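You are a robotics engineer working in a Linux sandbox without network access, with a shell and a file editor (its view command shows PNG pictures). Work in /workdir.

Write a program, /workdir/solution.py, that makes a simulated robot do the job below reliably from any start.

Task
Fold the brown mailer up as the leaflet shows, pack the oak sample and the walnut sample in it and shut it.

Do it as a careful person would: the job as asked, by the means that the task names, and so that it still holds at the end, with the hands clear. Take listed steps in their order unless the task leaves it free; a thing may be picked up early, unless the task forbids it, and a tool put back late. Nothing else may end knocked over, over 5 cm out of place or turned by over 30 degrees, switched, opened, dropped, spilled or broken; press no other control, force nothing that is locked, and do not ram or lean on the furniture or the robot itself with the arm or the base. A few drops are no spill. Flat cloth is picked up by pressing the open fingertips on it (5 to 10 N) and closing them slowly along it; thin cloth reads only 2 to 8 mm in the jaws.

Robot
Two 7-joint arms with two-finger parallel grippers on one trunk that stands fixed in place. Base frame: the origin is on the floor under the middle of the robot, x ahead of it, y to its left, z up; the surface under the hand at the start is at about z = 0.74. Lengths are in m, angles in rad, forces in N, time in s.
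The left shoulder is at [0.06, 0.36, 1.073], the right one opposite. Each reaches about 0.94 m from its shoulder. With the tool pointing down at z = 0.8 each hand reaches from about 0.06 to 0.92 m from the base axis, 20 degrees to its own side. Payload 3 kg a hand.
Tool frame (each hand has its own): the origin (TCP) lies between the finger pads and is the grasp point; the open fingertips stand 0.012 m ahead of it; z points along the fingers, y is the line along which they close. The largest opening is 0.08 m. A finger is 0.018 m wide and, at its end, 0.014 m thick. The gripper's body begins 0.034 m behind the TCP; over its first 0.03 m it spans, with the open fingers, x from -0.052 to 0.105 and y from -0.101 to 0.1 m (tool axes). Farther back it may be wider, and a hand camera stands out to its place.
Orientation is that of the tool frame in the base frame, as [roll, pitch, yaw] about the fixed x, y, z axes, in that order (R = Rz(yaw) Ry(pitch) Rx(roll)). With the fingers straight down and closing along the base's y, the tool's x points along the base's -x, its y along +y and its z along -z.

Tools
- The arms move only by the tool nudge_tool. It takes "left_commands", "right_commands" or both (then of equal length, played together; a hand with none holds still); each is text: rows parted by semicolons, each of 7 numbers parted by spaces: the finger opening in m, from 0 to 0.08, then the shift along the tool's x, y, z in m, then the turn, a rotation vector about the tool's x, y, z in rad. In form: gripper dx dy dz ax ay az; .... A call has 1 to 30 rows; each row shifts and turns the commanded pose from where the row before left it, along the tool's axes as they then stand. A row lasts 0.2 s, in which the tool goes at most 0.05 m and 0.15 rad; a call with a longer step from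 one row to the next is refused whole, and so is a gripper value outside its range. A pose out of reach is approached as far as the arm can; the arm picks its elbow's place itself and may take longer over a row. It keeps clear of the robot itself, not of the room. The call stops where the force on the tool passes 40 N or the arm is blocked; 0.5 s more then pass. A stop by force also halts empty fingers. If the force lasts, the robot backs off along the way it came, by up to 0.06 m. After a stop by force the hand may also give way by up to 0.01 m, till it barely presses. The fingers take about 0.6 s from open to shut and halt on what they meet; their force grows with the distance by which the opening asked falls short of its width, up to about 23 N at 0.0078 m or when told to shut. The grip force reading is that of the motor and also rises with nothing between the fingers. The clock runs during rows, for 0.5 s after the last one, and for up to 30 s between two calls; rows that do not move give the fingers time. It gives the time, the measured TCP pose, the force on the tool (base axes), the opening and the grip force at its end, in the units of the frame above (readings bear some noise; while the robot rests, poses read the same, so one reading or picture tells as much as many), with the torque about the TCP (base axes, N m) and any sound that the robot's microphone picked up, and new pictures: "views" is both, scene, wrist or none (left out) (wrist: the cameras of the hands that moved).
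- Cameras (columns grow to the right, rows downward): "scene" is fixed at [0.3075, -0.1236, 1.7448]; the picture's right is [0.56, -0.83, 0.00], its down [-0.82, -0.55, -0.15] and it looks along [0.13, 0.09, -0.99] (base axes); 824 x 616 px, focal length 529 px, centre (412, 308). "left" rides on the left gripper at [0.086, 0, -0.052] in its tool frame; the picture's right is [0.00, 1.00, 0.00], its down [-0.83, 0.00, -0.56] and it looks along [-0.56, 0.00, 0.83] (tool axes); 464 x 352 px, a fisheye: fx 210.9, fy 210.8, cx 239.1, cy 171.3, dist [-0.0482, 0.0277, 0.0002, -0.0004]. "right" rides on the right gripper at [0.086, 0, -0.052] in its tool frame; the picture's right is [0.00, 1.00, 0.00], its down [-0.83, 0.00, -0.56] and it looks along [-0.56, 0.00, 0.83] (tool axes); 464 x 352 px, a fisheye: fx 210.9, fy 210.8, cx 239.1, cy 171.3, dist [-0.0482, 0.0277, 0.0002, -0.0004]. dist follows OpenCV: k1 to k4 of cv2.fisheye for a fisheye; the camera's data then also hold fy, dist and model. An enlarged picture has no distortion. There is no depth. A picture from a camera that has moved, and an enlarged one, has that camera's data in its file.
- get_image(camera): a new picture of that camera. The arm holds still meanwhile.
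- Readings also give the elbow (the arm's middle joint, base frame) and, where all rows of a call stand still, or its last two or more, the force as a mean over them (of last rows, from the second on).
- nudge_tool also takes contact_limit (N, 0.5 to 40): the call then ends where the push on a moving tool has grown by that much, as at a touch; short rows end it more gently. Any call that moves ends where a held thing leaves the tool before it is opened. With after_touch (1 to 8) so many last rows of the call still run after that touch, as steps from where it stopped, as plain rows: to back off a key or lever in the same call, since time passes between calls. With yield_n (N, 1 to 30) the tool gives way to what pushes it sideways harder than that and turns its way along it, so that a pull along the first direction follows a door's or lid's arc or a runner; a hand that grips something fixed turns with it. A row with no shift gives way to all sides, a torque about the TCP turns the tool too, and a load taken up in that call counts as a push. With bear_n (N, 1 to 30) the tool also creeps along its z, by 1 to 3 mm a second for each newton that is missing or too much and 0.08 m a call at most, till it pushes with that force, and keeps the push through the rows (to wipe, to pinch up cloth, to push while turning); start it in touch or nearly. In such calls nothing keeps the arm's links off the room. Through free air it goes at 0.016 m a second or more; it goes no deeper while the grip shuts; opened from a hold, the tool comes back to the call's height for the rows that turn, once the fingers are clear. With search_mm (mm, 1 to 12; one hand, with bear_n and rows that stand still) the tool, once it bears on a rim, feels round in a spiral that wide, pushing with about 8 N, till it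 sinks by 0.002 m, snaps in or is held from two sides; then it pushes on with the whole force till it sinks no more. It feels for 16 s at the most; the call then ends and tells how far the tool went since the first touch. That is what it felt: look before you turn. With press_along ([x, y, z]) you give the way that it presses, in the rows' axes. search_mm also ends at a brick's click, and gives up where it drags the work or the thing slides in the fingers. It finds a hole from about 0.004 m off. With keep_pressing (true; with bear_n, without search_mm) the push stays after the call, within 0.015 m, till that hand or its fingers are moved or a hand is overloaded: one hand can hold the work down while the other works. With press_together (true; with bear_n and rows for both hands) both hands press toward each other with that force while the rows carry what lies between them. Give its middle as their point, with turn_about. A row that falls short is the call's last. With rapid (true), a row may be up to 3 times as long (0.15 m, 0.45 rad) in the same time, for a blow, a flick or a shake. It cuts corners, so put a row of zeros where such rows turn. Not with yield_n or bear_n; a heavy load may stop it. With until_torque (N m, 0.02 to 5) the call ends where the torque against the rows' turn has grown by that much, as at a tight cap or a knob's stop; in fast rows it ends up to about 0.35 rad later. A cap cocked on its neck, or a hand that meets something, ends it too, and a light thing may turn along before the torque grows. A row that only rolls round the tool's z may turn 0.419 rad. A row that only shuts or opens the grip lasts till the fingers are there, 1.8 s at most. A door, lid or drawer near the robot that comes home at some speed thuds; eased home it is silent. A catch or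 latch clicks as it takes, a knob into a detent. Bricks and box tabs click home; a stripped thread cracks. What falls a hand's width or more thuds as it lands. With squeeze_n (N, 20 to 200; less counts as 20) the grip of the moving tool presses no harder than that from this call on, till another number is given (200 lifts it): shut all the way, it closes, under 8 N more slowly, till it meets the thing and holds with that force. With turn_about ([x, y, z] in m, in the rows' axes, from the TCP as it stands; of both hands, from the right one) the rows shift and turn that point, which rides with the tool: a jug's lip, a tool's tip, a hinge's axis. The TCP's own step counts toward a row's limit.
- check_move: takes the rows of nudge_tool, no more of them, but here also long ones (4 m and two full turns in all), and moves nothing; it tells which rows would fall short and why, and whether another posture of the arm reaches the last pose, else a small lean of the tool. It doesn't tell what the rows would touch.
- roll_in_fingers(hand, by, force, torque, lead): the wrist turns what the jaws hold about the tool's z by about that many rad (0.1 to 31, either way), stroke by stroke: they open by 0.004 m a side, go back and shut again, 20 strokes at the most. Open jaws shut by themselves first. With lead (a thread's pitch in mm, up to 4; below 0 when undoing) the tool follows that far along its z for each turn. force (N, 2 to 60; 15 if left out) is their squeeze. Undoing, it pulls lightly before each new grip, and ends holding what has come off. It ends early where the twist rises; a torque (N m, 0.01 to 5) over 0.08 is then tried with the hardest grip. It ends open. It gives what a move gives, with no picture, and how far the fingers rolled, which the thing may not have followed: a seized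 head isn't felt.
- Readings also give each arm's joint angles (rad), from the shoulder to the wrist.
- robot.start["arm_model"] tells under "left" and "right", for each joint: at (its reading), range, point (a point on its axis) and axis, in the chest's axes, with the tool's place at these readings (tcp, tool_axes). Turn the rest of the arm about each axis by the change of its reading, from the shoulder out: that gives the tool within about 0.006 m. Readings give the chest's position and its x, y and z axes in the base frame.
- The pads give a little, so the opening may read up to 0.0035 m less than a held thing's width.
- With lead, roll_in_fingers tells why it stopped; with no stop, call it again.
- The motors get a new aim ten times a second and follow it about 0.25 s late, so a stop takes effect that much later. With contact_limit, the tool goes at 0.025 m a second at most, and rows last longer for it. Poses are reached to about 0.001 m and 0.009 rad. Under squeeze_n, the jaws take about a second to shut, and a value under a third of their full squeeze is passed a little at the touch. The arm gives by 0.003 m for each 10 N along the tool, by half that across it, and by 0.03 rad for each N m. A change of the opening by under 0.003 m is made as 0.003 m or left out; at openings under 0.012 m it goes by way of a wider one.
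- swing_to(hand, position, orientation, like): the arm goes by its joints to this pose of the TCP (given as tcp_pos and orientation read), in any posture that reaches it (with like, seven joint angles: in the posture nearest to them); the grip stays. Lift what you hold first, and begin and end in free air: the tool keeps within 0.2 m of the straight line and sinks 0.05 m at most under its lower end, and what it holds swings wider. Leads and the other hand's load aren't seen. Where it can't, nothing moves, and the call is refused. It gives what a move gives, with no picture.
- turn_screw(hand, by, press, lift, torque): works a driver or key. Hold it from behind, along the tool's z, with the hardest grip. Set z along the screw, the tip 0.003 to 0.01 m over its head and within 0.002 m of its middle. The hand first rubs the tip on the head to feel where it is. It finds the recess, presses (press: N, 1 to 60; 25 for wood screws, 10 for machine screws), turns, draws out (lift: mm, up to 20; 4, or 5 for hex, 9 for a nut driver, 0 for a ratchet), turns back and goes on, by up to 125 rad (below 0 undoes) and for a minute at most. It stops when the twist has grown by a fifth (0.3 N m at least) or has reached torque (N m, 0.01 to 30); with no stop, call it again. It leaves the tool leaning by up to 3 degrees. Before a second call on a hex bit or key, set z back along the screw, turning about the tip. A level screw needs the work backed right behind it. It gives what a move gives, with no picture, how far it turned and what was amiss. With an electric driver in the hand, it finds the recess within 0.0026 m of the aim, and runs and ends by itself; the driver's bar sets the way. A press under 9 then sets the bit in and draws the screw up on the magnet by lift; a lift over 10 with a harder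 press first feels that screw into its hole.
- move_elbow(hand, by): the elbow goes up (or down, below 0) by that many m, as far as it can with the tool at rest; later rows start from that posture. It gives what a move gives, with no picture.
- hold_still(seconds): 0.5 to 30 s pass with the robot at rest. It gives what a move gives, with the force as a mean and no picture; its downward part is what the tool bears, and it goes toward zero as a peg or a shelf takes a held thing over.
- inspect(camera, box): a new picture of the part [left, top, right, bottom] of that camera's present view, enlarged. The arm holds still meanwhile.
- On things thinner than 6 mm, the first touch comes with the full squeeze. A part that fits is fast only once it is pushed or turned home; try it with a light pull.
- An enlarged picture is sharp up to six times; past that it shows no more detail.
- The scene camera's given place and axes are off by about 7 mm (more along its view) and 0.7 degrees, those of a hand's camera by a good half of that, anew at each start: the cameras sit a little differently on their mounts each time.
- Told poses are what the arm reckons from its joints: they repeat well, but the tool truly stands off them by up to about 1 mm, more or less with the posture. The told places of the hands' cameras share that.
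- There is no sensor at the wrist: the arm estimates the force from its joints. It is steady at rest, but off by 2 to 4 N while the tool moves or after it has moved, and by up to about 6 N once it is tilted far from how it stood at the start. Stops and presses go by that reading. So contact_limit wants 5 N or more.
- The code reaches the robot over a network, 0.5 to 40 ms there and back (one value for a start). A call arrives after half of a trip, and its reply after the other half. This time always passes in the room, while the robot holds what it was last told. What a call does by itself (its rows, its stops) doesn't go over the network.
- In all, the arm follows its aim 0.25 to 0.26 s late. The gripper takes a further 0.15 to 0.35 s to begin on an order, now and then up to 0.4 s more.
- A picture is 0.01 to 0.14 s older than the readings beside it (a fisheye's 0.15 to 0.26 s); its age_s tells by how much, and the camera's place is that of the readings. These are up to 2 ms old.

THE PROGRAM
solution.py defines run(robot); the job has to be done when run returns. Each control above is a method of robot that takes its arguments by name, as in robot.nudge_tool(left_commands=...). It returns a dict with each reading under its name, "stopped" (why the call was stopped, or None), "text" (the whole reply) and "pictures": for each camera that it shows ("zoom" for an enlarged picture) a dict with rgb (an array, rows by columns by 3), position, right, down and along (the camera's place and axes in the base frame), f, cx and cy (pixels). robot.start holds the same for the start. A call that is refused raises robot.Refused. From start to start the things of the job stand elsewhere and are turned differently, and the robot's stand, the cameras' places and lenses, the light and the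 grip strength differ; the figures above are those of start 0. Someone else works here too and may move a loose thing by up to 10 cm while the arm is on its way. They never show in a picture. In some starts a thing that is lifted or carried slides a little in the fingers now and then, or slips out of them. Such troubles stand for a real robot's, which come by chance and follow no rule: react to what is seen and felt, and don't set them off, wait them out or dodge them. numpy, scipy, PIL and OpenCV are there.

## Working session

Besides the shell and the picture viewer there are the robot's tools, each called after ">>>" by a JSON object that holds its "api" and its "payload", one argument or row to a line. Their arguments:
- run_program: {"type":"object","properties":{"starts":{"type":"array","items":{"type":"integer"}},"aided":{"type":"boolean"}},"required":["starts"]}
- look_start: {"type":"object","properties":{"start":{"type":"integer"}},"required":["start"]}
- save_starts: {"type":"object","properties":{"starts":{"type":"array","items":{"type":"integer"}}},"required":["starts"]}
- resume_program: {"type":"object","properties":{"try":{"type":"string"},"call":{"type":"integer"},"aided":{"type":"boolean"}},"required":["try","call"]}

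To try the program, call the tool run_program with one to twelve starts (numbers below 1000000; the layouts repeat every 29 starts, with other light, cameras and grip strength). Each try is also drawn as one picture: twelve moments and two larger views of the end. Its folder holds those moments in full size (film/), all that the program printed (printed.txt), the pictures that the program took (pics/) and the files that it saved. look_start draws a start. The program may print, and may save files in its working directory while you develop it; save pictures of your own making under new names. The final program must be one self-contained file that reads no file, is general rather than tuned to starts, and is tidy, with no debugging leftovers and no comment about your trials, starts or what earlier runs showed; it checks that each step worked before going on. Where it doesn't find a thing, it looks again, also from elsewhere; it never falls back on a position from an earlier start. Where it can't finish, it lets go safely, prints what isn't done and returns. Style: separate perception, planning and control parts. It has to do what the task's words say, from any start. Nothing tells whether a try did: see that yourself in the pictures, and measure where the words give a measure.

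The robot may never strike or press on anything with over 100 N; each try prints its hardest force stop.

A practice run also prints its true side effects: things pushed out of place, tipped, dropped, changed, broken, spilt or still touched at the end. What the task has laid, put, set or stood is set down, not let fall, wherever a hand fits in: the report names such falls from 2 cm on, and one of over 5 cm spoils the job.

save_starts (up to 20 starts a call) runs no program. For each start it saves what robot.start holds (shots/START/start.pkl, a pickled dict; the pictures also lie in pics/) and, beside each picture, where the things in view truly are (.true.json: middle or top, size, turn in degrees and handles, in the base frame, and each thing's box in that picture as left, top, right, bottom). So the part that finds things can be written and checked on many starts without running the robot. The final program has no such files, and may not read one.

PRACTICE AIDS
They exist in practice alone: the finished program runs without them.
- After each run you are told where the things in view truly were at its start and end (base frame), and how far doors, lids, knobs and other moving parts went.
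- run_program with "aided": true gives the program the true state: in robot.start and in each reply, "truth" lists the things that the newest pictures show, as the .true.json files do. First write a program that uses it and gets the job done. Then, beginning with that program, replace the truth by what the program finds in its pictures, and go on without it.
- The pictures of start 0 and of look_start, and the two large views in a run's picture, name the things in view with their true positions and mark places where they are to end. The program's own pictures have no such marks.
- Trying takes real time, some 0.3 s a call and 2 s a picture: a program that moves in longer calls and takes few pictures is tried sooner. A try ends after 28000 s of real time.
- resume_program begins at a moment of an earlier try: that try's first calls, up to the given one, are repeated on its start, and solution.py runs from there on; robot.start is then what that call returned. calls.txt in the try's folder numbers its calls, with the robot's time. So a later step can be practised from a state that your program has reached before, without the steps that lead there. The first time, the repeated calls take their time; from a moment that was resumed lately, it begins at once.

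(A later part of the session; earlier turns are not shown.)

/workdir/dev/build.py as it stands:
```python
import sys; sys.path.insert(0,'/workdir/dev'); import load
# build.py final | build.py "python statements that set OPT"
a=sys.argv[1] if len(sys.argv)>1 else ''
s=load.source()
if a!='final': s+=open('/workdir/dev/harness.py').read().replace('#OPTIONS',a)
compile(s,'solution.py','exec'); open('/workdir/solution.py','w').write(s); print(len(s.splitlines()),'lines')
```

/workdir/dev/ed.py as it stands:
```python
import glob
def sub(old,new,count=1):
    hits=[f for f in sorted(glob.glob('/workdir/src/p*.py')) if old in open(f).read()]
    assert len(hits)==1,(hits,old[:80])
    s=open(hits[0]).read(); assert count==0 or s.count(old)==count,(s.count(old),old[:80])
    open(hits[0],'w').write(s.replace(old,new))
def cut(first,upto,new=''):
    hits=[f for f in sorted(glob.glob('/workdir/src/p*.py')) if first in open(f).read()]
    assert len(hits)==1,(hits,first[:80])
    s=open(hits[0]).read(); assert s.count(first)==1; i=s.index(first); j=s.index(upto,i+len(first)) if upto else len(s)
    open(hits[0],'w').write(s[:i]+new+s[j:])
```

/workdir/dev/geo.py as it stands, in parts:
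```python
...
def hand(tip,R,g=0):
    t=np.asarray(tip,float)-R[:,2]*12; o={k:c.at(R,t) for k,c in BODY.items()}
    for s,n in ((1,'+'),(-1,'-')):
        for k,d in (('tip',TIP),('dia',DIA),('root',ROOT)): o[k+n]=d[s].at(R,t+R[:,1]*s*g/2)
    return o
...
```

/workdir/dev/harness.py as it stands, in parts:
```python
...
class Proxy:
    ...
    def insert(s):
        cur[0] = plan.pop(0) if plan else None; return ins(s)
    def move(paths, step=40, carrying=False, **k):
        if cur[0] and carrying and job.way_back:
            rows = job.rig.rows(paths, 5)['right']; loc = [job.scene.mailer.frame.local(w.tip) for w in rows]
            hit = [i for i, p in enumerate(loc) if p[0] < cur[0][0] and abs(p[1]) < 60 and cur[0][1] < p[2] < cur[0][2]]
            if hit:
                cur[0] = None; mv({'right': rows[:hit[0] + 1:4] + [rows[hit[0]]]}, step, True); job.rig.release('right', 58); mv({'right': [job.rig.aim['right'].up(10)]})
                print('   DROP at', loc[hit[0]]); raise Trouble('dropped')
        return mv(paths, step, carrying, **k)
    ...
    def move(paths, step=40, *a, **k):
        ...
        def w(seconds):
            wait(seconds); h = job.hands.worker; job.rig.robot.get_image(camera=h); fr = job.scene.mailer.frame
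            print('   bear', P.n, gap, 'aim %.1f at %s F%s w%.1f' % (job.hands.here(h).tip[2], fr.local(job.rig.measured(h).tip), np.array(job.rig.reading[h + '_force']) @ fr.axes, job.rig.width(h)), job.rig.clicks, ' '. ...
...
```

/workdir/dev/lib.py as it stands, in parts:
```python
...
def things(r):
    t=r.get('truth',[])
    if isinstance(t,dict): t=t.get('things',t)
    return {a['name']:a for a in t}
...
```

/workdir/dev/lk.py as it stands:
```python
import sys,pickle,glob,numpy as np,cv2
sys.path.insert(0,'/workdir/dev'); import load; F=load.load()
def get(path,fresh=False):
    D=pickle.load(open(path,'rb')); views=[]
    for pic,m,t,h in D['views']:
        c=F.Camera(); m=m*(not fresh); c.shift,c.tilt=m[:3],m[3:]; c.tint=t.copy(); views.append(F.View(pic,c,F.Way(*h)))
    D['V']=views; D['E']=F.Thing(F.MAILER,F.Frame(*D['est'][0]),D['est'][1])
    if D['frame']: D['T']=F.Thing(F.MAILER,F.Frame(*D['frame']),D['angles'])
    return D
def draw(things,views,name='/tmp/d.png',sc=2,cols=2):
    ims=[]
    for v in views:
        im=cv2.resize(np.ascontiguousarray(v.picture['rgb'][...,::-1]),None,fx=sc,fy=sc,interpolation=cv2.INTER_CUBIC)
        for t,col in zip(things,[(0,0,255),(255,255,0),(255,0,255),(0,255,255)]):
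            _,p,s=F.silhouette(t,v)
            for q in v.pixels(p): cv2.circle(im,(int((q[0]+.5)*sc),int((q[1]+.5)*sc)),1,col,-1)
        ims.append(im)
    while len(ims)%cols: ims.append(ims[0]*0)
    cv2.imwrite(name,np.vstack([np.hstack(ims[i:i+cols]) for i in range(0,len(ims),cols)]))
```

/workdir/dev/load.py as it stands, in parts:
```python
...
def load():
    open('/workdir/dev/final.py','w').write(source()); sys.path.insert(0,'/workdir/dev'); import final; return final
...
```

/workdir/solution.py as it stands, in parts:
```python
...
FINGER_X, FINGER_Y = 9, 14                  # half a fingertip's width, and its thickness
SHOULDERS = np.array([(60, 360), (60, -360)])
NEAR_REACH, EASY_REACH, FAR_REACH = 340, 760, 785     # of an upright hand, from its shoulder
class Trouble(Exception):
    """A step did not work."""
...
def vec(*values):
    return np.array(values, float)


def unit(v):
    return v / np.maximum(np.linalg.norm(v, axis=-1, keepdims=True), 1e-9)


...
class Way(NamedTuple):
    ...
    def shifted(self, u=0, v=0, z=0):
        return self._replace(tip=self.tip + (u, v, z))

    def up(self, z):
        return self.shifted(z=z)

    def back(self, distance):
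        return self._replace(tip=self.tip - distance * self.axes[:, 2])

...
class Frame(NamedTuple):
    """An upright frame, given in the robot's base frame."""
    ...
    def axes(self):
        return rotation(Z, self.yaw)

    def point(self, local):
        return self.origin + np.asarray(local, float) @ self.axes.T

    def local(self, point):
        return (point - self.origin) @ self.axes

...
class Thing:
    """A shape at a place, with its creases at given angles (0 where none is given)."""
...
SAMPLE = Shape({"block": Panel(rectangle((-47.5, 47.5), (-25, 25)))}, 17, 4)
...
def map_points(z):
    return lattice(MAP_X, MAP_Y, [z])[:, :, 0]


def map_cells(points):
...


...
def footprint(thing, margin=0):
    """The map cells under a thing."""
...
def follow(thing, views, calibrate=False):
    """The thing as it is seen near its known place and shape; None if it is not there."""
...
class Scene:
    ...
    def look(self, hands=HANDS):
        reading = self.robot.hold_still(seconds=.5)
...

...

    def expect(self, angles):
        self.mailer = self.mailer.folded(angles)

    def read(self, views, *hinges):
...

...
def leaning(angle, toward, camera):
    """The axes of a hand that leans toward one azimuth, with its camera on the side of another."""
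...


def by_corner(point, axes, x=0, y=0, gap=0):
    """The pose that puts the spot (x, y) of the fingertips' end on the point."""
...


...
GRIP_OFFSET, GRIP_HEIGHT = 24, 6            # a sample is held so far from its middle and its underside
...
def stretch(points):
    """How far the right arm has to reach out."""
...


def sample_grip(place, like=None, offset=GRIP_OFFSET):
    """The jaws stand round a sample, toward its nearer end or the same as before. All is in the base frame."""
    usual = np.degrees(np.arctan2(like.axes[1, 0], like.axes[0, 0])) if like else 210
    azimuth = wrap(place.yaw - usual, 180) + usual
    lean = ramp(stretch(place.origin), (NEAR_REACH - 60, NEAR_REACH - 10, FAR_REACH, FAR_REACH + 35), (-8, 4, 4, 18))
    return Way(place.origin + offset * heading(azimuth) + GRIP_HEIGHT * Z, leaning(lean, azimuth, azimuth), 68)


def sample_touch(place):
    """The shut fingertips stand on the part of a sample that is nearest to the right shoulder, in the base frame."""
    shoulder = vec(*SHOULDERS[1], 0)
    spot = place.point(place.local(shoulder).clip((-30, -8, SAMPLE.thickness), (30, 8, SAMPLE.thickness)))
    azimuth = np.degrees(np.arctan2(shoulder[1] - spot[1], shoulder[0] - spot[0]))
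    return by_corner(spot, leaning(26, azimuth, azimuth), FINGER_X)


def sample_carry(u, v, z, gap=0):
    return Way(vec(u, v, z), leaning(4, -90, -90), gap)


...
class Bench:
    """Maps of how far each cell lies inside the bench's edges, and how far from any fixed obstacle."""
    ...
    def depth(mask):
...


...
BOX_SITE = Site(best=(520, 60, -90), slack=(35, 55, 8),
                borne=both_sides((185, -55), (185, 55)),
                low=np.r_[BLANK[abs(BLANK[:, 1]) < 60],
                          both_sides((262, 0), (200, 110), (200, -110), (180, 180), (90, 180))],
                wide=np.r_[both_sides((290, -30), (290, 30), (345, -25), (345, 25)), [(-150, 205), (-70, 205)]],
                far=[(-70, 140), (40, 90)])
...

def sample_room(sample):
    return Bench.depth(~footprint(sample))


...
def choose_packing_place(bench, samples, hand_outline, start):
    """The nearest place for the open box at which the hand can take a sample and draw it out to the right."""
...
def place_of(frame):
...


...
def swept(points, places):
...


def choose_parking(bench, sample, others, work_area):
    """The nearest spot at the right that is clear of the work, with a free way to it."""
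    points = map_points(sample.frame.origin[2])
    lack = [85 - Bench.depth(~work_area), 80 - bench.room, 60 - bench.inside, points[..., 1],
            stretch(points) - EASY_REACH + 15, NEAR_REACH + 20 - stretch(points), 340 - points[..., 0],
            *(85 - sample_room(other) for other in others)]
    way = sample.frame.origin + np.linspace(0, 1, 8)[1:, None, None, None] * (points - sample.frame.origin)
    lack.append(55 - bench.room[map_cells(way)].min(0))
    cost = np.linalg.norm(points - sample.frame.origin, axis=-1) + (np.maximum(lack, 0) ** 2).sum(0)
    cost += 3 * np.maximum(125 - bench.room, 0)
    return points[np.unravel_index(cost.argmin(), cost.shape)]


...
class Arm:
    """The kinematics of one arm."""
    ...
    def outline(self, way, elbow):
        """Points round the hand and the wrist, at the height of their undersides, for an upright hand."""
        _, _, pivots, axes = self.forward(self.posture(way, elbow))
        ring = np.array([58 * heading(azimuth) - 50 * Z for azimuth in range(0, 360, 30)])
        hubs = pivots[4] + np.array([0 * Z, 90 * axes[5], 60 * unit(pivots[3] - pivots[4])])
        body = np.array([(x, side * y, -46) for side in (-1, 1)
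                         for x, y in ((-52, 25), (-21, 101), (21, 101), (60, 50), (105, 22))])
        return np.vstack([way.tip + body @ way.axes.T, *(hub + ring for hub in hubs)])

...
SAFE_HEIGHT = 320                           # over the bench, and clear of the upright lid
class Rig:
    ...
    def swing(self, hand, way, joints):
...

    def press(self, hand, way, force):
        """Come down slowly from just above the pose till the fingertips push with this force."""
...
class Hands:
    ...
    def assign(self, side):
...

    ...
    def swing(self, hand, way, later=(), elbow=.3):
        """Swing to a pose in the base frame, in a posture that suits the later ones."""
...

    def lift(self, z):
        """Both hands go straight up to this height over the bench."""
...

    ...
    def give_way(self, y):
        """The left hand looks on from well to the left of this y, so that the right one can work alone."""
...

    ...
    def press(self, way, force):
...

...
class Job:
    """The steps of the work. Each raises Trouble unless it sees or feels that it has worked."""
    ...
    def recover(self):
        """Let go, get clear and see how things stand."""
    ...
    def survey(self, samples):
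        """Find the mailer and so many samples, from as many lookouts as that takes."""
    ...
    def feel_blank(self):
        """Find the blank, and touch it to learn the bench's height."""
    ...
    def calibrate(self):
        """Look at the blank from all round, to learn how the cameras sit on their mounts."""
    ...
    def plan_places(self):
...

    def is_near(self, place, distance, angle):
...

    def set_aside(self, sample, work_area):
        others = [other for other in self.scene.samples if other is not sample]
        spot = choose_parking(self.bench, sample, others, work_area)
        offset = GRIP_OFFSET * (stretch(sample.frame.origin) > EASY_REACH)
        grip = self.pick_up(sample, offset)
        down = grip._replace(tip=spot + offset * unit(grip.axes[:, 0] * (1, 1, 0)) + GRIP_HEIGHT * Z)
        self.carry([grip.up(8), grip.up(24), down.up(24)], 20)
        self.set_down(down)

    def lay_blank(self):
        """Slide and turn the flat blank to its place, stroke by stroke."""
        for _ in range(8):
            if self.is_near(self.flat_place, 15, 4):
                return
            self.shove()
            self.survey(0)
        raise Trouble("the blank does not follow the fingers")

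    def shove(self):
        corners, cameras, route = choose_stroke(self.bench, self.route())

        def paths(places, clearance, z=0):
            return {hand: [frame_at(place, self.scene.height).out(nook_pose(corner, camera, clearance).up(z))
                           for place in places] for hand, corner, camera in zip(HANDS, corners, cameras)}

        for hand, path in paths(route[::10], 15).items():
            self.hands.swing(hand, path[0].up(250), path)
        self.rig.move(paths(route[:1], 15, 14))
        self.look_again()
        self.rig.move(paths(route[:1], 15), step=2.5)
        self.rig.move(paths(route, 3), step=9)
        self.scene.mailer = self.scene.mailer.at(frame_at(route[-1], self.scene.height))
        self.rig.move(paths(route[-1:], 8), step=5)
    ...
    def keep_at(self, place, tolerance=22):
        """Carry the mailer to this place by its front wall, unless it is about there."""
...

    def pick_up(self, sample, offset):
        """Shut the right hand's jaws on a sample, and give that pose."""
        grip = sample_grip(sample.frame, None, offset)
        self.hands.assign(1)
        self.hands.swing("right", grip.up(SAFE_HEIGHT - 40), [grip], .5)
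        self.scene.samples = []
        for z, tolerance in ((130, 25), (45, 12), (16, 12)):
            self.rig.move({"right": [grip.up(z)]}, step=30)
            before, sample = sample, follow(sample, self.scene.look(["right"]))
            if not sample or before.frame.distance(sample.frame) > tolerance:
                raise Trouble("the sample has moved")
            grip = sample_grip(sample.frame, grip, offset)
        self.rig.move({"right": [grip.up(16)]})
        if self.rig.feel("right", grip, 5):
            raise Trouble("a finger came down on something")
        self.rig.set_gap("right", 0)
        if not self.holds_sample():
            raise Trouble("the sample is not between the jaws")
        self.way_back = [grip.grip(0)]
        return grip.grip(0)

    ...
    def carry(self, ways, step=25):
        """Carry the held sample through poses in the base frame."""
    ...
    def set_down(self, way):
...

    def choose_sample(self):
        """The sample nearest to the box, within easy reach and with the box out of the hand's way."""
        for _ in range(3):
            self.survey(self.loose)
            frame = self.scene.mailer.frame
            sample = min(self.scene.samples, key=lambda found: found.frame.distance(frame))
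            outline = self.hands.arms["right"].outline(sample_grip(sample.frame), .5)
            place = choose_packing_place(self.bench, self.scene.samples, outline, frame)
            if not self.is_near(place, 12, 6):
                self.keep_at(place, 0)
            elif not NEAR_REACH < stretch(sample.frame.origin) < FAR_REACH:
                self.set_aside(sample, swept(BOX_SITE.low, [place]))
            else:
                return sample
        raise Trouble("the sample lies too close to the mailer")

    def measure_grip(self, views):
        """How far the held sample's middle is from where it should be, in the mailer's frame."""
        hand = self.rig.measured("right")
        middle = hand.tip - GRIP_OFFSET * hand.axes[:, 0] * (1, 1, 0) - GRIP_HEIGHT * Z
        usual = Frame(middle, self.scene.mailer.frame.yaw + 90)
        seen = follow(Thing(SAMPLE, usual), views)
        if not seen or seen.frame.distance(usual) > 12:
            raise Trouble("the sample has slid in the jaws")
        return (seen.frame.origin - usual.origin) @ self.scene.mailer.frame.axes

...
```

```bash
cd /workdir; python3 - <<'E'
import sys; sys.path.insert(0,'dev')
from ed import *
sub('''(NEAR_REACH - 60, NEAR_REACH - 10, FAR_REACH, FAR_REACH + 35), (-8, 4, 4, 18))''','''(NEAR_REACH - 60, NEAR_REACH - 10), (-8, 4))''')
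cut('def sample_touch(place):','def sample_carry(','''def sample_touch(place):
    """The shut fingertips reach out to the nearest part of a sample's top. All is in the base frame."""
    shoulder = vec(*SHOULDERS[1], 0)
    spot = place.point(place.local(shoulder).clip((-36, -14, SAMPLE.thickness), (36, 14, SAMPLE.thickness)))
    azimuth = np.degrees(np.arctan2(spot[1] - shoulder[1], spot[0] - shoulder[0]))
    return by_corner(spot, leaning(40, azimuth + 180, azimuth), -FINGER_X)


''')
cut('def choose_parking(bench, sample, others, work_area):','\n\n# ====','''def narrowest(room, start, ends):
    """The least room on the straight way to each cell of the map."""
    return room[map_cells(start + np.linspace(0, 1, 8)[1:, None, None, None] * (ends - start))].min(0)


def nearest_spot(start, lacks, cost=0):
    """The nearest cell of the map at which the lacks are small."""
    points = map_points(start[2])
    cost = cost + np.linalg.norm(points - start, axis=-1) + (np.maximum(lacks, 0) ** 2).sum(0)
    return points[np.unravel_index(cost.argmin(), cost.shape)]


def choose_parking(bench, sample, others, work_area):
    """The nearest spot at the right that is clear of the work, with a free way to it."""
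    start, points = sample.frame.origin, map_points(sample.frame.origin[2])
    lacks = [85 - Bench.depth(~work_area), 80 - bench.room, 60 - bench.inside, points[..., 1],
             stretch(points) - EASY_REACH + 15, NEAR_REACH + 20 - stretch(points), 340 - points[..., 0],
             55 - narrowest(bench.room, start, points), *(85 - room_round(other) for other in others)]
    return nearest_spot(start, lacks, 3 * np.maximum(125 - bench.room, 0))


def choose_drag(bench, sample, others):
    """The shift along the bench that brings a far sample within easy reach, past all other things."""
    start, points = sample.frame.origin, map_points(sample.frame.origin[2])
    room = np.min([bench.room, bench.inside + 30, *map(room_round, others)], 0)
    return nearest_spot(start, [2 * (stretch(points) - EASY_REACH), 70 - narrowest(room, start, points)]) - start
''')
E
sed -i 's/sample_room/room_round/g' src/p*.py
python3 - <<'E'
import sys; sys.path.insert(0,'dev')
from ed import *
sub('''def room_round(sample):
    return Bench.depth(~footprint(sample))''','''def room_round(thing):
    return Bench.depth(~footprint(thing))''')
sub('''        """Points round the hand and the wrist, at the height of their undersides, for an upright hand."""''','''        """Points round the hand, the wrist and the forearm's end, at the height of their undersides."""''')
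sub('''        hubs = pivots[4] + np.array([0 * Z, 90 * axes[5], 60 * unit(pivots[3] - pivots[4])])''',
'''        hubs = pivots[4] + np.array([90 * axes[5], *np.outer((0, 60, 120), unit(pivots[3] - pivots[4]))])''')
cut('''    def set_aside(self, sample, work_area):''','''    def lay_blank(self):''','''    def set_aside(self, sample, work_area):
        if stretch(sample.frame.origin) > FAR_REACH:
            return self.drag(sample)
        spot = choose_parking(self.bench, sample, self.scene.besides(sample), work_area)
        offset = GRIP_OFFSET * (stretch(sample.frame.origin) > EASY_REACH)
        grip = self.pick_up(sample, offset)
        down = grip._replace(tip=spot + offset * unit(grip.axes[:, 0] * (1, 1, 0)) + GRIP_HEIGHT * Z)
        self.carry([grip.up(8), grip.up(24), down.up(24)], 20)
        self.set_down(down)

    def drag_poses(self, sample):
        touch = sample_touch(sample.frame)
        shift = choose_drag(self.bench, sample, [self.scene.mailer, *self.scene.besides(sample)])
        return [touch, touch.shifted(*shift)]

    def drag(self, sample):
        """Draw a sample that lies too far out for the jaws toward the robot, with the fingertips on its top."""
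        start, end = self.drag_poses(sample)
        self.hands.assign(1)
        self.hands.give_way(sample.frame.origin[1])
        self.hands.swing("right", start.back(130).up(SAFE_HEIGHT - 130), [start], .3)
        self.scene.samples = []
        for distance, tolerance in ((130, 25), (50, 12)):
            self.rig.move({"right": [start.back(distance)]}, step=30)
            sample = self.look_at(sample, tolerance)
            start = sample_touch(sample.frame)
        self.rig.move({"right": [start.up(8)]}, step=15)
        self.rig.press("right", start, 9)
        self.rig.move({"right": [end.up(self.rig.aim["right"].tip[2] - end.tip[2])]}, step=10)
        self.rig.move({"right": [end.up(10), end.up(50)]}, step=15)

''')
sub('''    def pick_up(self, sample, offset):''','''    def look_at(self, sample, tolerance):
        """With the right hand over it, see just where the sample is."""
        found = follow(sample, self.scene.look(["right"]))
        if not found or found.frame.distance(sample.frame) > tolerance:
            raise Trouble("the sample has moved")
        return found

    def pick_up(self, sample, offset):''')
sub('''            before, sample = sample, follow(sample, self.scene.look(["right"]))
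            if not sample or before.frame.distance(sample.frame) > tolerance:
                raise Trouble("the sample has moved")
''','''            sample = self.look_at(sample, tolerance)
''')
cut('''    def choose_sample(self):''','''    def measure_grip(self, views):''','''    def choose_sample(self):
        """The sample nearest to the box, within easy reach and with the box out of the hand's way."""
        for _ in range(5):
            self.survey(self.loose)
            frame = self.scene.mailer.frame
            sample = min(self.scene.samples, key=lambda found: found.frame.distance(frame))
            reach = stretch(sample.frame.origin)
            ways = self.drag_poses(sample) if reach > FAR_REACH else [sample_grip(sample.frame)]
            outline = np.vstack([self.hands.arms["right"].outline(way, .5) for way in ways])
            place = choose_packing_place(self.bench, self.scene.samples, outline, frame)
            if not self.is_near(place, 12, 6):
                self.keep_at(place, 0)
            elif not NEAR_REACH < reach <= FAR_REACH:
                self.set_aside(sample, swept(BOX_SITE.low, [place]))
            else:
                return sample
        raise Trouble("the jaws cannot get at the sample")

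''')
sub('''    def expect(self, angles):''','''    def besides(self, sample):
        return [other for other in self.samples if other is not sample]

    def expect(self, angles):''')
E
grep -n "sample_room" dev/*.py | grep -v final_ | head; python3 dev/build.py final; awk 'length>120' solution.py; ls dev; sed -n 1,200p dev/harness.py
```

```text
dev/final.py:967:def sample_room(sample):
dev/final.py:980:        cost += .7 * (shortfall(sample_room(sample), site.low, places, 20) > 0)
dev/final.py:997:        cost += 10 * shortfall(sample_room(sample), BOX_OUTLINE, places, 10)
dev/final.py:1046:    rooms = [sample_room(sample) for sample in samples]
dev/final.py:1090:            *(85 - sample_room(other) for other in others)]
dev/final.py:1588:            in_the_way = [sample for sample in self.scene.samples if sample_room(sample)[work_area].min() < 12]
dev/planchk.py:12:        w=[s for s in sm if F.sample_room(s)[area].min()<12]
dev/strokes.py:11:        w=[s for s in sm if F.sample_room(s)[area].min()<12]
dev/strokes2.py:15:        w=[s for s in sm if F.sample_room(s)[area].min()<12]
2023 lines
__pycache__
arm.py
build.py
dry.py
ed.py
fake.py
final.py
final_100.py
final_105.py
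final_112.py
geo.py
harness.py
held.py
hid.py
hin.py
lay.py
lib.py
lk.py
load.py
m.png
maps.py
mont.py
moved.py
plan.py
planchk.py
probe.py
probe_lib.py
proof.png
proof.py
rect.py
replay.py
routes.py
src_112
stages.py
strokes.py
strokes2.py
sup.py
surv.py
t891.png
t891.py
t891b.py
t891c.py
treach.py
trk.py
tshift.png
tshift.py
tshift2.py


# ---------------------------------------------------------------- development harness
import pickle, time, sys, os
np.set_printoptions(precision=1, suppress=True, linewidth=200)
OPT = dict(oracle=False, until=None, resume=None, dump=True, hook=None)
#OPTIONS
T0 = time.time()
class Proxy:
    def __init__(s, robot):
        s.r = robot; s.start = robot.start; s.Refused = robot.Refused; s.n = 0; s.truth = {}; s.t = 0; s.note(robot.start)
    def note(s, r):
        t = r.get('truth') or []
        if isinstance(t, dict): t = t.get('things', t)
        for a in t: s.truth[a['name']] = dict(a, n=s.n)
        s.t = r.get('time', s.t)
    def __getattr__(s, k):
        f = getattr(s.r, k)
        def g(**kw):
            if k == 'nudge_tool' and OPT.get('split') and OPT['split'][0] <= s.n <= OPT['split'][1] and 'contact_limit' not in kw and not kw.get('_'):
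                rows = {a: b.split(';') for a, b in kw.items() if a.endswith('commands')}; m = OPT['split'][2]; txt = ''
                for i in range(0, len(list(rows.values())[0]), m):
                    r = g(**{**kw, **{a: ';'.join(b[i:i + m]) for a, b in rows.items()}, '_': 1, 'views': OPT.get('views', 'wrist')}); txt += r['text'] + '\n'
                    fr = s.job.scene.mailer.frame
                    print('    ', s.n, *['%s %s F%s' % (h[0], fr.local(hand_pose(r, h).tip), np.array(r[h + '_force']) @ fr.axes) for h in HANDS], ' '.join('%s=%.0f' % (short(q), a) for q, a in sorted(s.angles(0).items()) if abs(a) > 1))
                    if r['stopped']: break
                return dict(r, text=txt)
            kw.pop('_', 0)
            r = f(**kw); s.n += 1; s.note(r)
            if r.get('stopped') and 'as much as' not in r['stopped'] and 'left the tool' not in r['stopped'] or 'out of reach' in r['text']:
                fr = s.job.scene.mailer.frame
                print('   stop', s.n, (r['stopped'] or '')[:90], *['%s %s F%s q%s' % (h[0], fr.local(hand_pose(r, h).tip), np.array(r[h + '_force']) @ fr.axes, np.array(r[h + '_joint angles'])) for h in HANDS])
            elif r.get('stopped') and 'left the tool' in r['stopped'] and s.job.way_back: print('   lost', s.n, r['stopped'][:90])
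            odd = [l for l in r['text'].split('\n') if not l.startswith(('time', 'left_', 'right_', 'chest', 'left joints', 'right joints', 'truth', 'stops so', 'stopped'))]
            if odd and k != 'get_image' and not r.get('stopped'): print('   note', s.n, ' | '.join(odd)[:200])
            return r
        return g
    def angles(s, age=99999):
        return {k[13:].replace('lid wing', 'wing'): a['now'] for k, a in s.truth.items() if 'now' in a and 'mailer' in k and s.n - a['n'] <= age}
    def frame(s):
        m = s.truth.get('brown mailer')
        if not m: return None
        a = [(0, 0)]; b = [m['centre'][:2]]
        for k, p in MAILER.panels.items():
            t = s.truth.get('brown mailer ' + k.replace(' wing', ' lid wing'))
            if t and s.n - t['n'] < 3 and p.pivot and (p.parent == 'base' or t['pivot'][2] < .7425):
                v = {'ear': 87.8 * np.sign(p.outline[0][1]), 'ing': 170.8}.get(k[-3:], p.pivot[1]); a.append((p.pivot[0], v)); b.append(t['pivot'][:2])
        a = np.array(a, float); b = np.array(b) * 1e3; yaw = m['yaw']
        if len(a) > 2:
            A = a - a.mean(0); B = b - b.mean(0); yaw = np.degrees(np.arctan2((A[:, 0] * B[:, 1] - A[:, 1] * B[:, 0]).sum(), (A * B).sum()))
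        return Frame(vec(*(b.mean(0) - rotation(Z, yaw)[:2, :2] @ a.mean(0)), 740.3), yaw)
def short(k): return k if k == 'lid' else ''.join(w[0] for w in k.split())
def pack(views): return [({k: v for k, v in w.picture.items() if k != 'truth'}, np.r_[w.camera.shift, w.camera.tilt], w.camera.tint.copy(), tuple(w.hand)) for w in views]
def drop_hook(job, P, plan):
    """plan: list of (u, z) thresholds or None, one for each insertion"""
    mv, ins, cur = job.rig.move, job.insert, [None]
    def insert(s):
        cur[0] = plan.pop(0) if plan else None; return ins(s)
    def move(paths, step=40, carrying=False, **k):
        if cur[0] and carrying and job.way_back:
            rows = job.rig.rows(paths, 5)['right']; loc = [job.scene.mailer.frame.local(w.tip) for w in rows]
            hit = [i for i, p in enumerate(loc) if p[0] < cur[0][0] and abs(p[1]) < 60 and cur[0][1] < p[2] < cur[0][2]]
            if hit:
                cur[0] = None; mv({'right': rows[:hit[0] + 1:4] + [rows[hit[0]]]}, step, True); job.rig.release('right', 58); mv({'right': [job.rig.aim['right'].up(10)]})
                print('   DROP at', loc[hit[0]]); raise Trouble('dropped')
        return mv(paths, step, carrying, **k)
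    job.rig.move, job.insert = move, insert
def fault_hook(job, P, share, seed=None):
    """abort the first attempt of some steps at a random move"""
    rng = np.random.default_rng(seed or int(abs(P.start['left_tcp_pos'][0] * 1e5 + P.start['left_tcp_pos'][1] * 1e7)))
    mv, att, left = job.rig.move, job.attempt, [None]
    counts = dict([('make', 9), ('lay', 6), ('fold the front', 12), ('raise', 10), ('fold the back', 16), ('fold the right e', 9), ('fold the left e', 9), ('roll', 24), ('pack', 13), ('fold', 12), ('shut', 10)])
    def attempt(title, step):
        n = next((c for k, c in counts.items() if title.startswith(k)), 0)
        left[0] = int(rng.integers(1, n + 1)) if n and rng.random() < share and any(title.startswith(k) for k in OPT.get('only', [''])) else None
        return att(title, step)
    def move(paths, step=40, *a, **k):
        if left[0] is not None:
            left[0] -= 1
            if left[0] <= 0 and 'contact_limit' not in k:
                left[0] = None; rows = job.rig.rows(paths, step); n = len(next(iter(rows.values()))); m = int(rng.integers(1, n + 1))
                mv({h: w[:m] for h, w in rows.items()}, 45, *a, **k)
                for h in HANDS: job.rig.settle(h)
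                import traceback; fr = [f for f in traceback.extract_stack() if f.name not in ('move', 'press', 'carry', 'set_gap', 'release')][-1]
                print('   FAULT', P.n, fr.name, (fr.line or str(fr.lineno))[:70], 'row %d/%d' % (m, n)); raise Trouble('injected')
        return mv(paths, step, *a, **k)
    job.rig.move, job.attempt = move, attempt
def seat_log(job, P):
    bear, wait = job.bear_on_side_wall, job.rig.wait
    def logged(gap, force, dwell, *a):
        def w(seconds):
            wait(seconds); h = job.hands.worker; job.rig.robot.get_image(camera=h); fr = job.scene.mailer.frame
            print('   bear', P.n, gap, 'aim %.1f at %s F%s w%.1f' % (job.hands.here(h).tip[2], fr.local(job.rig.measured(h).tip), np.array(job.rig.reading[h + '_force']) @ fr.axes, job.rig.width(h)), job.rig.clicks, ' '.join('%s=%.0f' % (short(k), v) for k, v in P.angles(1).items() if h in k and 'wall' in k or k in ('front wall', 'back wall')))
        job.rig.wait = w
        try: bear(gap, force, dwell, *a)
        finally: job.rig.wait = wait
    job.bear_on_side_wall = logged
def run(robot):
    P = Proxy(robot)
    if OPT['resume']:
        S = pickle.load(open(OPT['resume'], 'rb')); P.start = {**S['start'], **robot.start}; P.n = S['n']; P.truth = S['truth']
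    job = P.job = Job(P); sc = job.scene; cur = ['']; skip = 0
    if OPT['resume']:
        skip = S['index']; sc.mailer = Thing(MAILER, Frame(*S['frame']), S['angles']); sc.samples = [Thing(SAMPLE, Frame(*f)) for f in S['samples']]
        for h in HANDS: m, sc.cameras[h].tint = OPT.get('cams', S['cams'])[h]; sc.cameras[h].shift, sc.cameras[h].tilt = np.array(m[:3]), np.array(m[3:]); job.rig.aim[h] = Way(*S['aim'][h])
        job.bench = Bench.__new__(Bench); job.bench.__dict__.update(S['bench']); job.__dict__.update(S['job'])
    look = sc.look
    def logged_look(hands=HANDS):
        v = look(hands); f = P.frame()
        if OPT['dump']: pickle.dump(dict(views=pack(v), truth=dict(P.truth), n=P.n, frame=f and tuple(f), angles=P.angles(), fresh=P.angles(2), step=cur[0], est=(tuple(sc.mailer.frame), sc.mailer.angles)), open('look_%03d.pkl' % P.n, 'wb'))
        if OPT['oracle']: sc.expect({k: a for k, a in P.angles(2).items() if k in MAILER.panels})
        return v
    sc.look = logged_look
    def err():
        f = P.frame()
        return '' if f is None else 'err %s %.1f' % (f.local(sc.mailer.frame.origin), wrap(sc.mailer.frame.yaw - f.yaw))
    fm = sc.follow_mailer
    def logged_follow(views, *a, **k):
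        ok = fm(views, *a, **k); sp = support(sc.mailer, views); f = P.frame()
        if OPT.get('verbose', 1) or not ok or sp < .72 or (f and f.distance(sc.mailer.frame) > 2.5): print('   follow', P.n, ok, 'sup %.2f' % sp, err())
        return ok
    sc.follow_mailer = logged_follow
    global follow
    fo = follow
    def logged_f(thing, views, *a, **k):
        r = fo(thing, views, *a, **k)
        if thing.shape is SAMPLE:
            t = r or fit(thing, views); best = min([(np.linalg.norm(t.frame.origin[:2] - np.array(q['centre'][:2]) * 1e3), k, q) for k, q in P.truth.items() if 'sample' in k] or [(0, '', dict(centre=[0, 0], yaw=0))], key=lambda z: z[0])
            if OPT.get('verbose', 1) or not r or best[0] > 4: print('   sample', P.n, bool(r), 'sup %.2f' % support(t, views), best[1][:3], t.frame.origin[:2] - np.array(best[2]['centre'][:2]) * 1e3, '%.1f' % wrap(t.frame.yaw - best[2]['yaw'], 90))
        elif not r: print('   (fit sup %.2f)' % support(fit(thing, views), views))
        return r
    follow = logged_f
    rd = sc.read
    def logged_read(views, *hinges):
        for hinge in hinges:
            rd(views, hinge); got = sc.mailer.angle(hinge); true = P.angles().get(hinge)
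            if OPT.get('verbose', 1) or true is None or abs(got - true) > 7: print('   read', P.n, hinge, '%.0f' % got, 'true', true, '' if hinge in P.angles(2) else '(old)')
            if OPT['oracle'] and hinge in P.angles(2): sc.expect({hinge: true})
    sc.read = logged_read
    steps = list(job.steps()); job.steps = lambda: steps[skip:]; att = job.attempt; index = [skip]
    def logged_attempt(title, *a):
        cur[0] = title; ok = att(title, *a); index[0] += 1
        print('%s n%d t%.0f real%.0f %s at %s %s |' % (title, P.n, P.t, time.time() - T0, ok, place_of(sc.mailer.frame), err()), ' '.join('%s=%.0f' % (short(k), a) for k, a in sorted(P.angles().items()) if abs(a) > 1))
        if title.startswith(('pack', 'shut')) and P.frame(): print('   samples', *['%s %s %.0f' % (k[:3], sc.mailer.frame.local(np.array(q['centre']) * 1e3), wrap(q['yaw'] - sc.mailer.frame.yaw - 90, 180)) for k, q in P.truth.items() if 'sample' in k])
        if title.startswith('choose'): print('   places', job.flat_place, job.box_place, [place_of(s.frame) for s in sc.samples])
        if title.startswith('calib'): print('   mounts', *[np.r_[c.shift, c.tilt] * (1, 1, 1, 1e3, 1e3, 1e3) for c in sc.cameras.values()], 'z', sc.height)
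        sys.stdout.flush()
        if ok: pickle.dump(dict(start={k: P.start[k] for k in ('arm_model', 'chest axes', 'chest position')}, n=P.n, truth=P.truth, index=index[0], frame=tuple(sc.mailer.frame), angles=sc.mailer.angles,
            samples=[tuple(s.frame) for s in sc.samples], cams={h: (np.r_[c.shift, c.tilt], c.tint) for h, c in sc.cameras.items()}, aim={h: tuple(w) for h, w in job.rig.aim.items()}, bench=job.bench.__dict__ if job.bench else {},
            job={k: v for k, v in job.__dict__.items() if isinstance(v, (int, float, bool, np.ndarray, list, set, dict))}), open('state_%03d.pkl' % P.n, 'wb'))
        if OPT['until'] and title.startswith(OPT['until']): raise SystemExit
        return ok
    job.attempt = logged_attempt
    if OPT['hook']: OPT['hook'](job, P)
    if OPT.get('seat'): seat_log(job, P)
    if OPT.get('drops'): drop_hook(job, P, OPT['drops'])
    if OPT.get('faults'): fault_hook(job, P, OPT['faults'], OPT.get('seed'))
    try: job.run()
    except SystemExit: pass
```

```bash
cd /workdir; sed -i 's/sample_room/room_round/g' dev/planchk.py dev/strokes.py dev/strokes2.py; cat > dev/tpack.py <<'E'
import sys,types; sys.path.insert(0,'/workdir/dev')
from lk import *
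O=types.ModuleType('o'); exec(open('/workdir/dev/final_112.py').read(),O.__dict__)
S=pickle.load(open('/workdir/shots/3/start.pkl','rb')); A=F.Arm(S,'right'); B=O.Arm(S,'right')
bench=F.Bench.__new__(F.Bench); bench.inside=bench.room=np.full((len(F.MAP_X),len(F.MAP_Y)),300.)
rng=np.random.default_rng(0); n=0
for k in range(150):
    box=F.Frame(F.vec(rng.uniform(480,540),rng.uniform(40,160),740),-90)
    p=F.vec(rng.uniform(340,880),rng.uniform(-300,100),740); f=F.Frame(p,rng.uniform(0,180)); R=F.stretch(p)
    s=F.Thing(F.SAMPLE,f)
    if R>926 or R<340 or F.room_round(s)[F.swept(F.BOX_OUTLINE,[F.place_of(box)])].min()<40: continue
    m=F.Thing(F.MAILER,box,{'front wall':90,'back wall':90,'lid':9,**{f'{a} {b}':90 for a in('left','right') for b in F.SIDE_HINGES}})
    if R>785:
        t=F.sample_touch(f); sh=F.choose_drag(bench,s,[m]); ways=[t,t.shifted(*sh)]
    else: ways=[F.sample_grip(f)]; sh=0
    a=F.choose_packing_place(bench,[s],np.vstack([A.outline(w,.5) for w in ways]),box)-F.place_of(box)
    b=F.choose_packing_place(bench,[s],B.outline(O.sample_grip(f),.5),box)-F.place_of(box); n+=1
    if abs(a-b).max()>10 or R>785: print(box.origin[:2].round(),p[:2].round(),round(R),'new',a[:2].round(),'old',b[:2].round(),np.round(sh))
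print(n)
E
python3 dev/tpack.py
cat > dev/probe.py <<'E'


def run(robot):
    np.set_printoptions(precision=1, suppress=True, linewidth=200)
    job = Job(robot); rig, hands = job.rig, job.hands
    def truth(name='walnut sample'):
        for cam in ('scene', 'right', 'left'):
            q = robot.get_image(camera=cam).get('truth') or []
            q = q.get('things', q) if isinstance(q, dict) else q
            for a in q:
                if a['name'] == name:
                    f = Frame(vec(*np.array(a['centre'][:2]) * 1e3, 740.3), a['yaw']); print('  at', f.origin, a['yaw'], 'tilt', a['tilt'], 'R', round(stretch(f.origin)), flush=True); return f
    job.feel_blank(); job.calibrate(); job.plan_places()
    for goal in ((835, 102), (865, 85), (890, 50)):
        f = truth(); touch = sample_touch(f); hands.lift(SAFE_HEIGHT)
        hands.swing('right', touch.back(130).up(190), [touch], .3)
        rig.move({'right': [touch.back(60), touch.up(8)]}); rig.press('right', touch, 9)
        rig.move({'right': [rig.aim['right'].shifted(*(goal - f.origin[:2]))]}, 8, roughly=True)
        rig.move({'right': [rig.aim['right'].back(60)]}, 15, roughly=True); f = truth()
        try:
            job.survey(2); s = max(job.scene.samples, key=lambda s: stretch(s.frame.origin)); print('seen', place_of(s.frame), [w.tip for w in job.drag_poses(s)])
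            job.drag(s); truth(); truth('oak sample')
        except Trouble as t:
            print('trouble', t); job.recover()
E
python3 dev/build.py final; cat dev/probe.py >> solution.py
```

```text
[503. 160.] [870. -26.] 876 new [ 0. 10.] old [0. 0.] [-105.  -49.    0.]
[499.  98.] [820.  74.] 875 new [-40. 100.] old [0. 0.] [-105.  -49.    0.]
[520.  64.] [ 849. -154.] 815 new [10. 30.] old [0. 0.] [-54. -11.   0.]
[524. 125.] [ 843. -254.] 790 new [0. 0.] old [0. 0.] [-28. -16.   0.]
[537.  58.] [865.  56.] 906 new [-60. 100.] old [-70.   0.] [-130.  -66.    0.]
[509.  68.] [773.  69.] 832 new [ 0. 90.] old [-60.   0.] [-58. -44.   0.]
[512.  93.] [ 843. -284.] 786 new [0. 0.] old [0. 0.] [-28.  -1.   0.]
[501.  92.] [862. -75.] 851 new [ 0. 40.] old [0. 0.] [-87. -30.   0.]
[499.  72.] [806.  53.] 853 new [-80. 100.] old [0. 0.] [-76. -53.   0.]
[529. 120.] [858.  70.] 906 new [-60.  90.] old [-70.   0.] [-123.  -80.    0.]
[490.  87.] [832. -75.] 822 new [ 0. 30.] old [0. 0.] [-62. -15.   0.]
[514.  41.] [757.  91.] 831 new [-10.  10.] old [-10.   0.] [-57. -41.   0.]
[503.  79.] [877.  12.] 898 new [ 0. 70.] old [0. 0.] [-127.  -52.    0.]
[510. 130.] [ 833. -110.] 813 new [0. 0.] old [0. 0.] [-48. -20.   0.]
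[515.  55.] [844. -26.] 852 new [-90. 100.] old [-20.   0.] [-84. -39.   0.]
[530. 104.] [779.  99.] 853 new [ 60. 100.] old [-60.   0.] [-79. -49.   0.]
[499. 126.] [ 827. -163.] 791 new [0. 0.] old [0. 0.] [-32.  -7.   0.]
[482.  63.] [ 850. -235.] 800 new [0. 0.] old [0. 0.] [-40.  -5.   0.]
[538. 126.] [869. -70.] 860 new [-10.  10.] old [-10.   0.] [-94. -35.   0.]
[530. 133.] [820. -47.] 822 new [ 0. 20.] old [0. 0.] [-55. -28.   0.]
[522.  63.] [865. -32.] 869 new [-10.  70.] old [0. 0.] [-100.  -43.    0.]
[503. 108.] [ 872. -129.] 845 new [0. 0.] old [0. 0.] [-82. -21.   0.]
[485. 145.] [ 849. -195.] 806 new [0. 0.] old [0. 0.] [-44. -15.   0.]
[509.  62.] [865.  59.] 907 new [-30.  90.] old [-30.   0.] [-130.  -69.    0.]
[516. 102.] [790. -39.] 797 new [40. 40.] old [-20.  10.] [-35. -16.   0.]
[536.  97.] [ 824. -116.] 802 new [20. 30.] old [-20.   0.] [-39. -14.   0.]
[538.  95.] [ 853. -288.] 796 new [0. 0.] old [0. 0.] [-38.  -2.   0.]
[485. 128.] [805.  56.] 853 new [-30.  70.] old [0. 0.] [-85. -41.   0.]
[523. 149.] [849.  21.] 876 new [-10.  40.] old [-20.   0.] [-104.  -51.    0.]
111
2023 lines
```

>>> {"api": "run_program", "payload": {
  "starts": [32],
  "aided": true
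}}

```text
start 32: the program ran to its end; ended at 226 s after 162 calls; force stops 0; side effects: none; picture: runs/117_start32/film.png
truly, at the start (base frame, m): brown mailer middle [0.575, 0.148, 0.741], turned -173.0 degrees; oak sample middle [0.776, -0.162, 0.748], turned 53.0 degrees; brown mailer inside top [0.575, 0.144, 0.743], turned -173.0 degrees; walnut sample middle [0.799, 0.01, 0.748], turned 55.0 degrees; brown mailer right front ear middle [0.45, 0.218, 0.741], turned to -0.0 degrees (shut 90.0, open 0.0); brown mailer front wall middle [0.564, 0.234, 0.741], turned to 0.0 degrees (shut 90.0, open 0.0); brown mailer right outer wall middle [0.452, 0.132, 0.741], turned to -0.0 degrees (shut 90.0, open 0.0); brown mailer tuck flap middle [0.607, -0.105, 0.741], turned to -0.0 degrees (shut 90.0, open 0.0); brown mailer right wall top middle [0.418, 0.128, 0.741], turned to 0.0 degrees (shut 90.0, open 0.0); brown mailer right inner wall middle [0.385, 0.124, 0.741], turned to 0.0 degrees (shut 90.0, open 0.0); brown mailer right lid wing middle [0.493, -0.037, 0.741], turned to 0.0 degrees (shut 90.0, open 0.0); brown mailer left front ear middle [0.678, 0.247, 0.741], turned to -0.0 degrees (shut 90.0, open 0.0); brown mailer right back ear middle [0.472, 0.048, 0.741], turned to 0.0 degrees (shut 90.0, open 0.0); brown mailer lid middle [0.596, -0.023, 0.741], turned to -0.0 degrees (shut 90.0, open 0.0); brown mailer back wall middle [0.586, 0.061, 0.741], turned to -0.0 degrees (shut 90.0, open 0.0); brown mailer left outer wall middle [0.698, 0.163, 0.741], turned to -0.0 degrees (shut 90.0, open 0.0)
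truly, at the end (base frame, m): brown mailer middle [0.575, 0.148, 0.742], turned -173.0 degrees; oak sample middle [0.776, -0.162, 0.748], turned 53.0 degrees; brown mailer inside top [0.575, 0.144, 0.743], turned -173.0 degrees; walnut sample middle [0.762, -0.069, 0.748], turned 54.0 degrees; brown mailer left lid wing middle [0.7, -0.011, 0.742], turned to 0.0 degrees (shut 90.0, open 0.0); brown mailer tuck flap middle [0.607, -0.105, 0.742], turned to -0.0 degrees (shut 90.0, open 0.0); brown mailer lid middle [0.596, -0.023, 0.742], turned to 0.0 degrees (shut 90.0, open 0.0); brown mailer left back ear middle [0.7, 0.077, 0.742], turned to 0.0 degrees (shut 90.0, open 0.0); end bracket middle [0.928, -0.115, 0.757], turned 50.0 degrees; brown mailer back wall middle [0.586, 0.061, 0.741], turned to -0.0 degrees (shut 90.0, open 0.0); brown mailer right lid wing middle [0.493, -0.037, 0.742], turned to 0.0 degrees (shut 90.0, open 0.0); chain link middle [0.911, -0.256, 0.757], turned 45.0 degrees; brown mailer left outer wall middle [0.698, 0.163, 0.742], turned to 0.0 degrees (shut 90.0, open 0.0); brown mailer left wall top middle [0.731, 0.167, 0.742], turned to -0.0 degrees (shut 90.0, open 0.0); brown mailer left inner wall middle [0.765, 0.171, 0.742], turned to -0.0 degrees (shut 90.0, open 0.0); brown mailer right back ear middle [0.472, 0.048, 0.742], turned to 0.0 degrees (shut 90.0, open 0.0)
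truly, parts that move: brown mailer right front ear turns from 90 (shut) to 0 (open) degrees: -0 at the start, -0 to -0 on the way, 0 at the end; brown mailer front wall turns from 90 (shut) to 0 (open) degrees: 0 at the start, 0 to 0 on the way, 0 at the end; brown mailer right outer wall turns from 90 (shut) to 0 (open) degrees: -0 at the start, -0 to -0 on the way, 0 at the end; brown mailer tuck flap turns from 90 (shut) to 0 (open) degrees: -0 at the start, -0 to -0 on the way, -0 at the end; brown mailer right wall top turns from 90 (shut) to 0 (open) degrees: 0 at the start, 0 to 0 on the way, -0 at the end; brown mailer right inner wall turns from 90 (shut) to 0 (open) degrees: 0 at the start, 0 to 0 on the way, -0 at the end; brown mailer right lid wing turns from 90 (shut) to 0 (open) degrees: 0 at the start, 0 to 0 on the way, 0 at the end; brown mailer left front ear turns from 90 (shut) to 0 (open) degrees: -0 at the start, -0 to -0 on the way, 0 at the end
  at [799.   10.  740.3] 55.0 tilt 0 R 826
  at [831.   99.  740.3] 55.0 tilt 0 R 897
seen [830.7  99.   54.6] [array([804.4,  81.2, 763.2]), array([738.7, -82.7, 763.2])]
  at [766.  -63.  740.3] 55.0 tilt 0 R 766
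  at [ 776.  -162.   740.3] 53.0 tilt 0 R 743
  at [766.  -63.  740.3] 55.0 tilt 0 R 766
  at [862.   82.  740.3] 55.0 tilt 0 R 916
seen [862.   82.4  54.4] [array([835.7,  64.6, 763.2]), array([733.7, -87.8, 763.2])]
  at [760.  -67.  740.3] 55.0 tilt 0 R 759
  at [ 776.  -162.   740.3] 53.0 tilt 0 R 743
  at [760.  -67.  740.3] 55.0 tilt 0 R 759
  at [888.   48.  740.3] 55.0 tilt 0 R 923
seen [887.2  48.4  54.6] [array([861.1,  30.2, 763.2]), array([733.9, -88.2, 763.2])]
  at [762.  -69.  740.3] 54.0 tilt 0 R 760
  at [ 776.  -162.   740.3] 53.0 tilt 0 R 743
```

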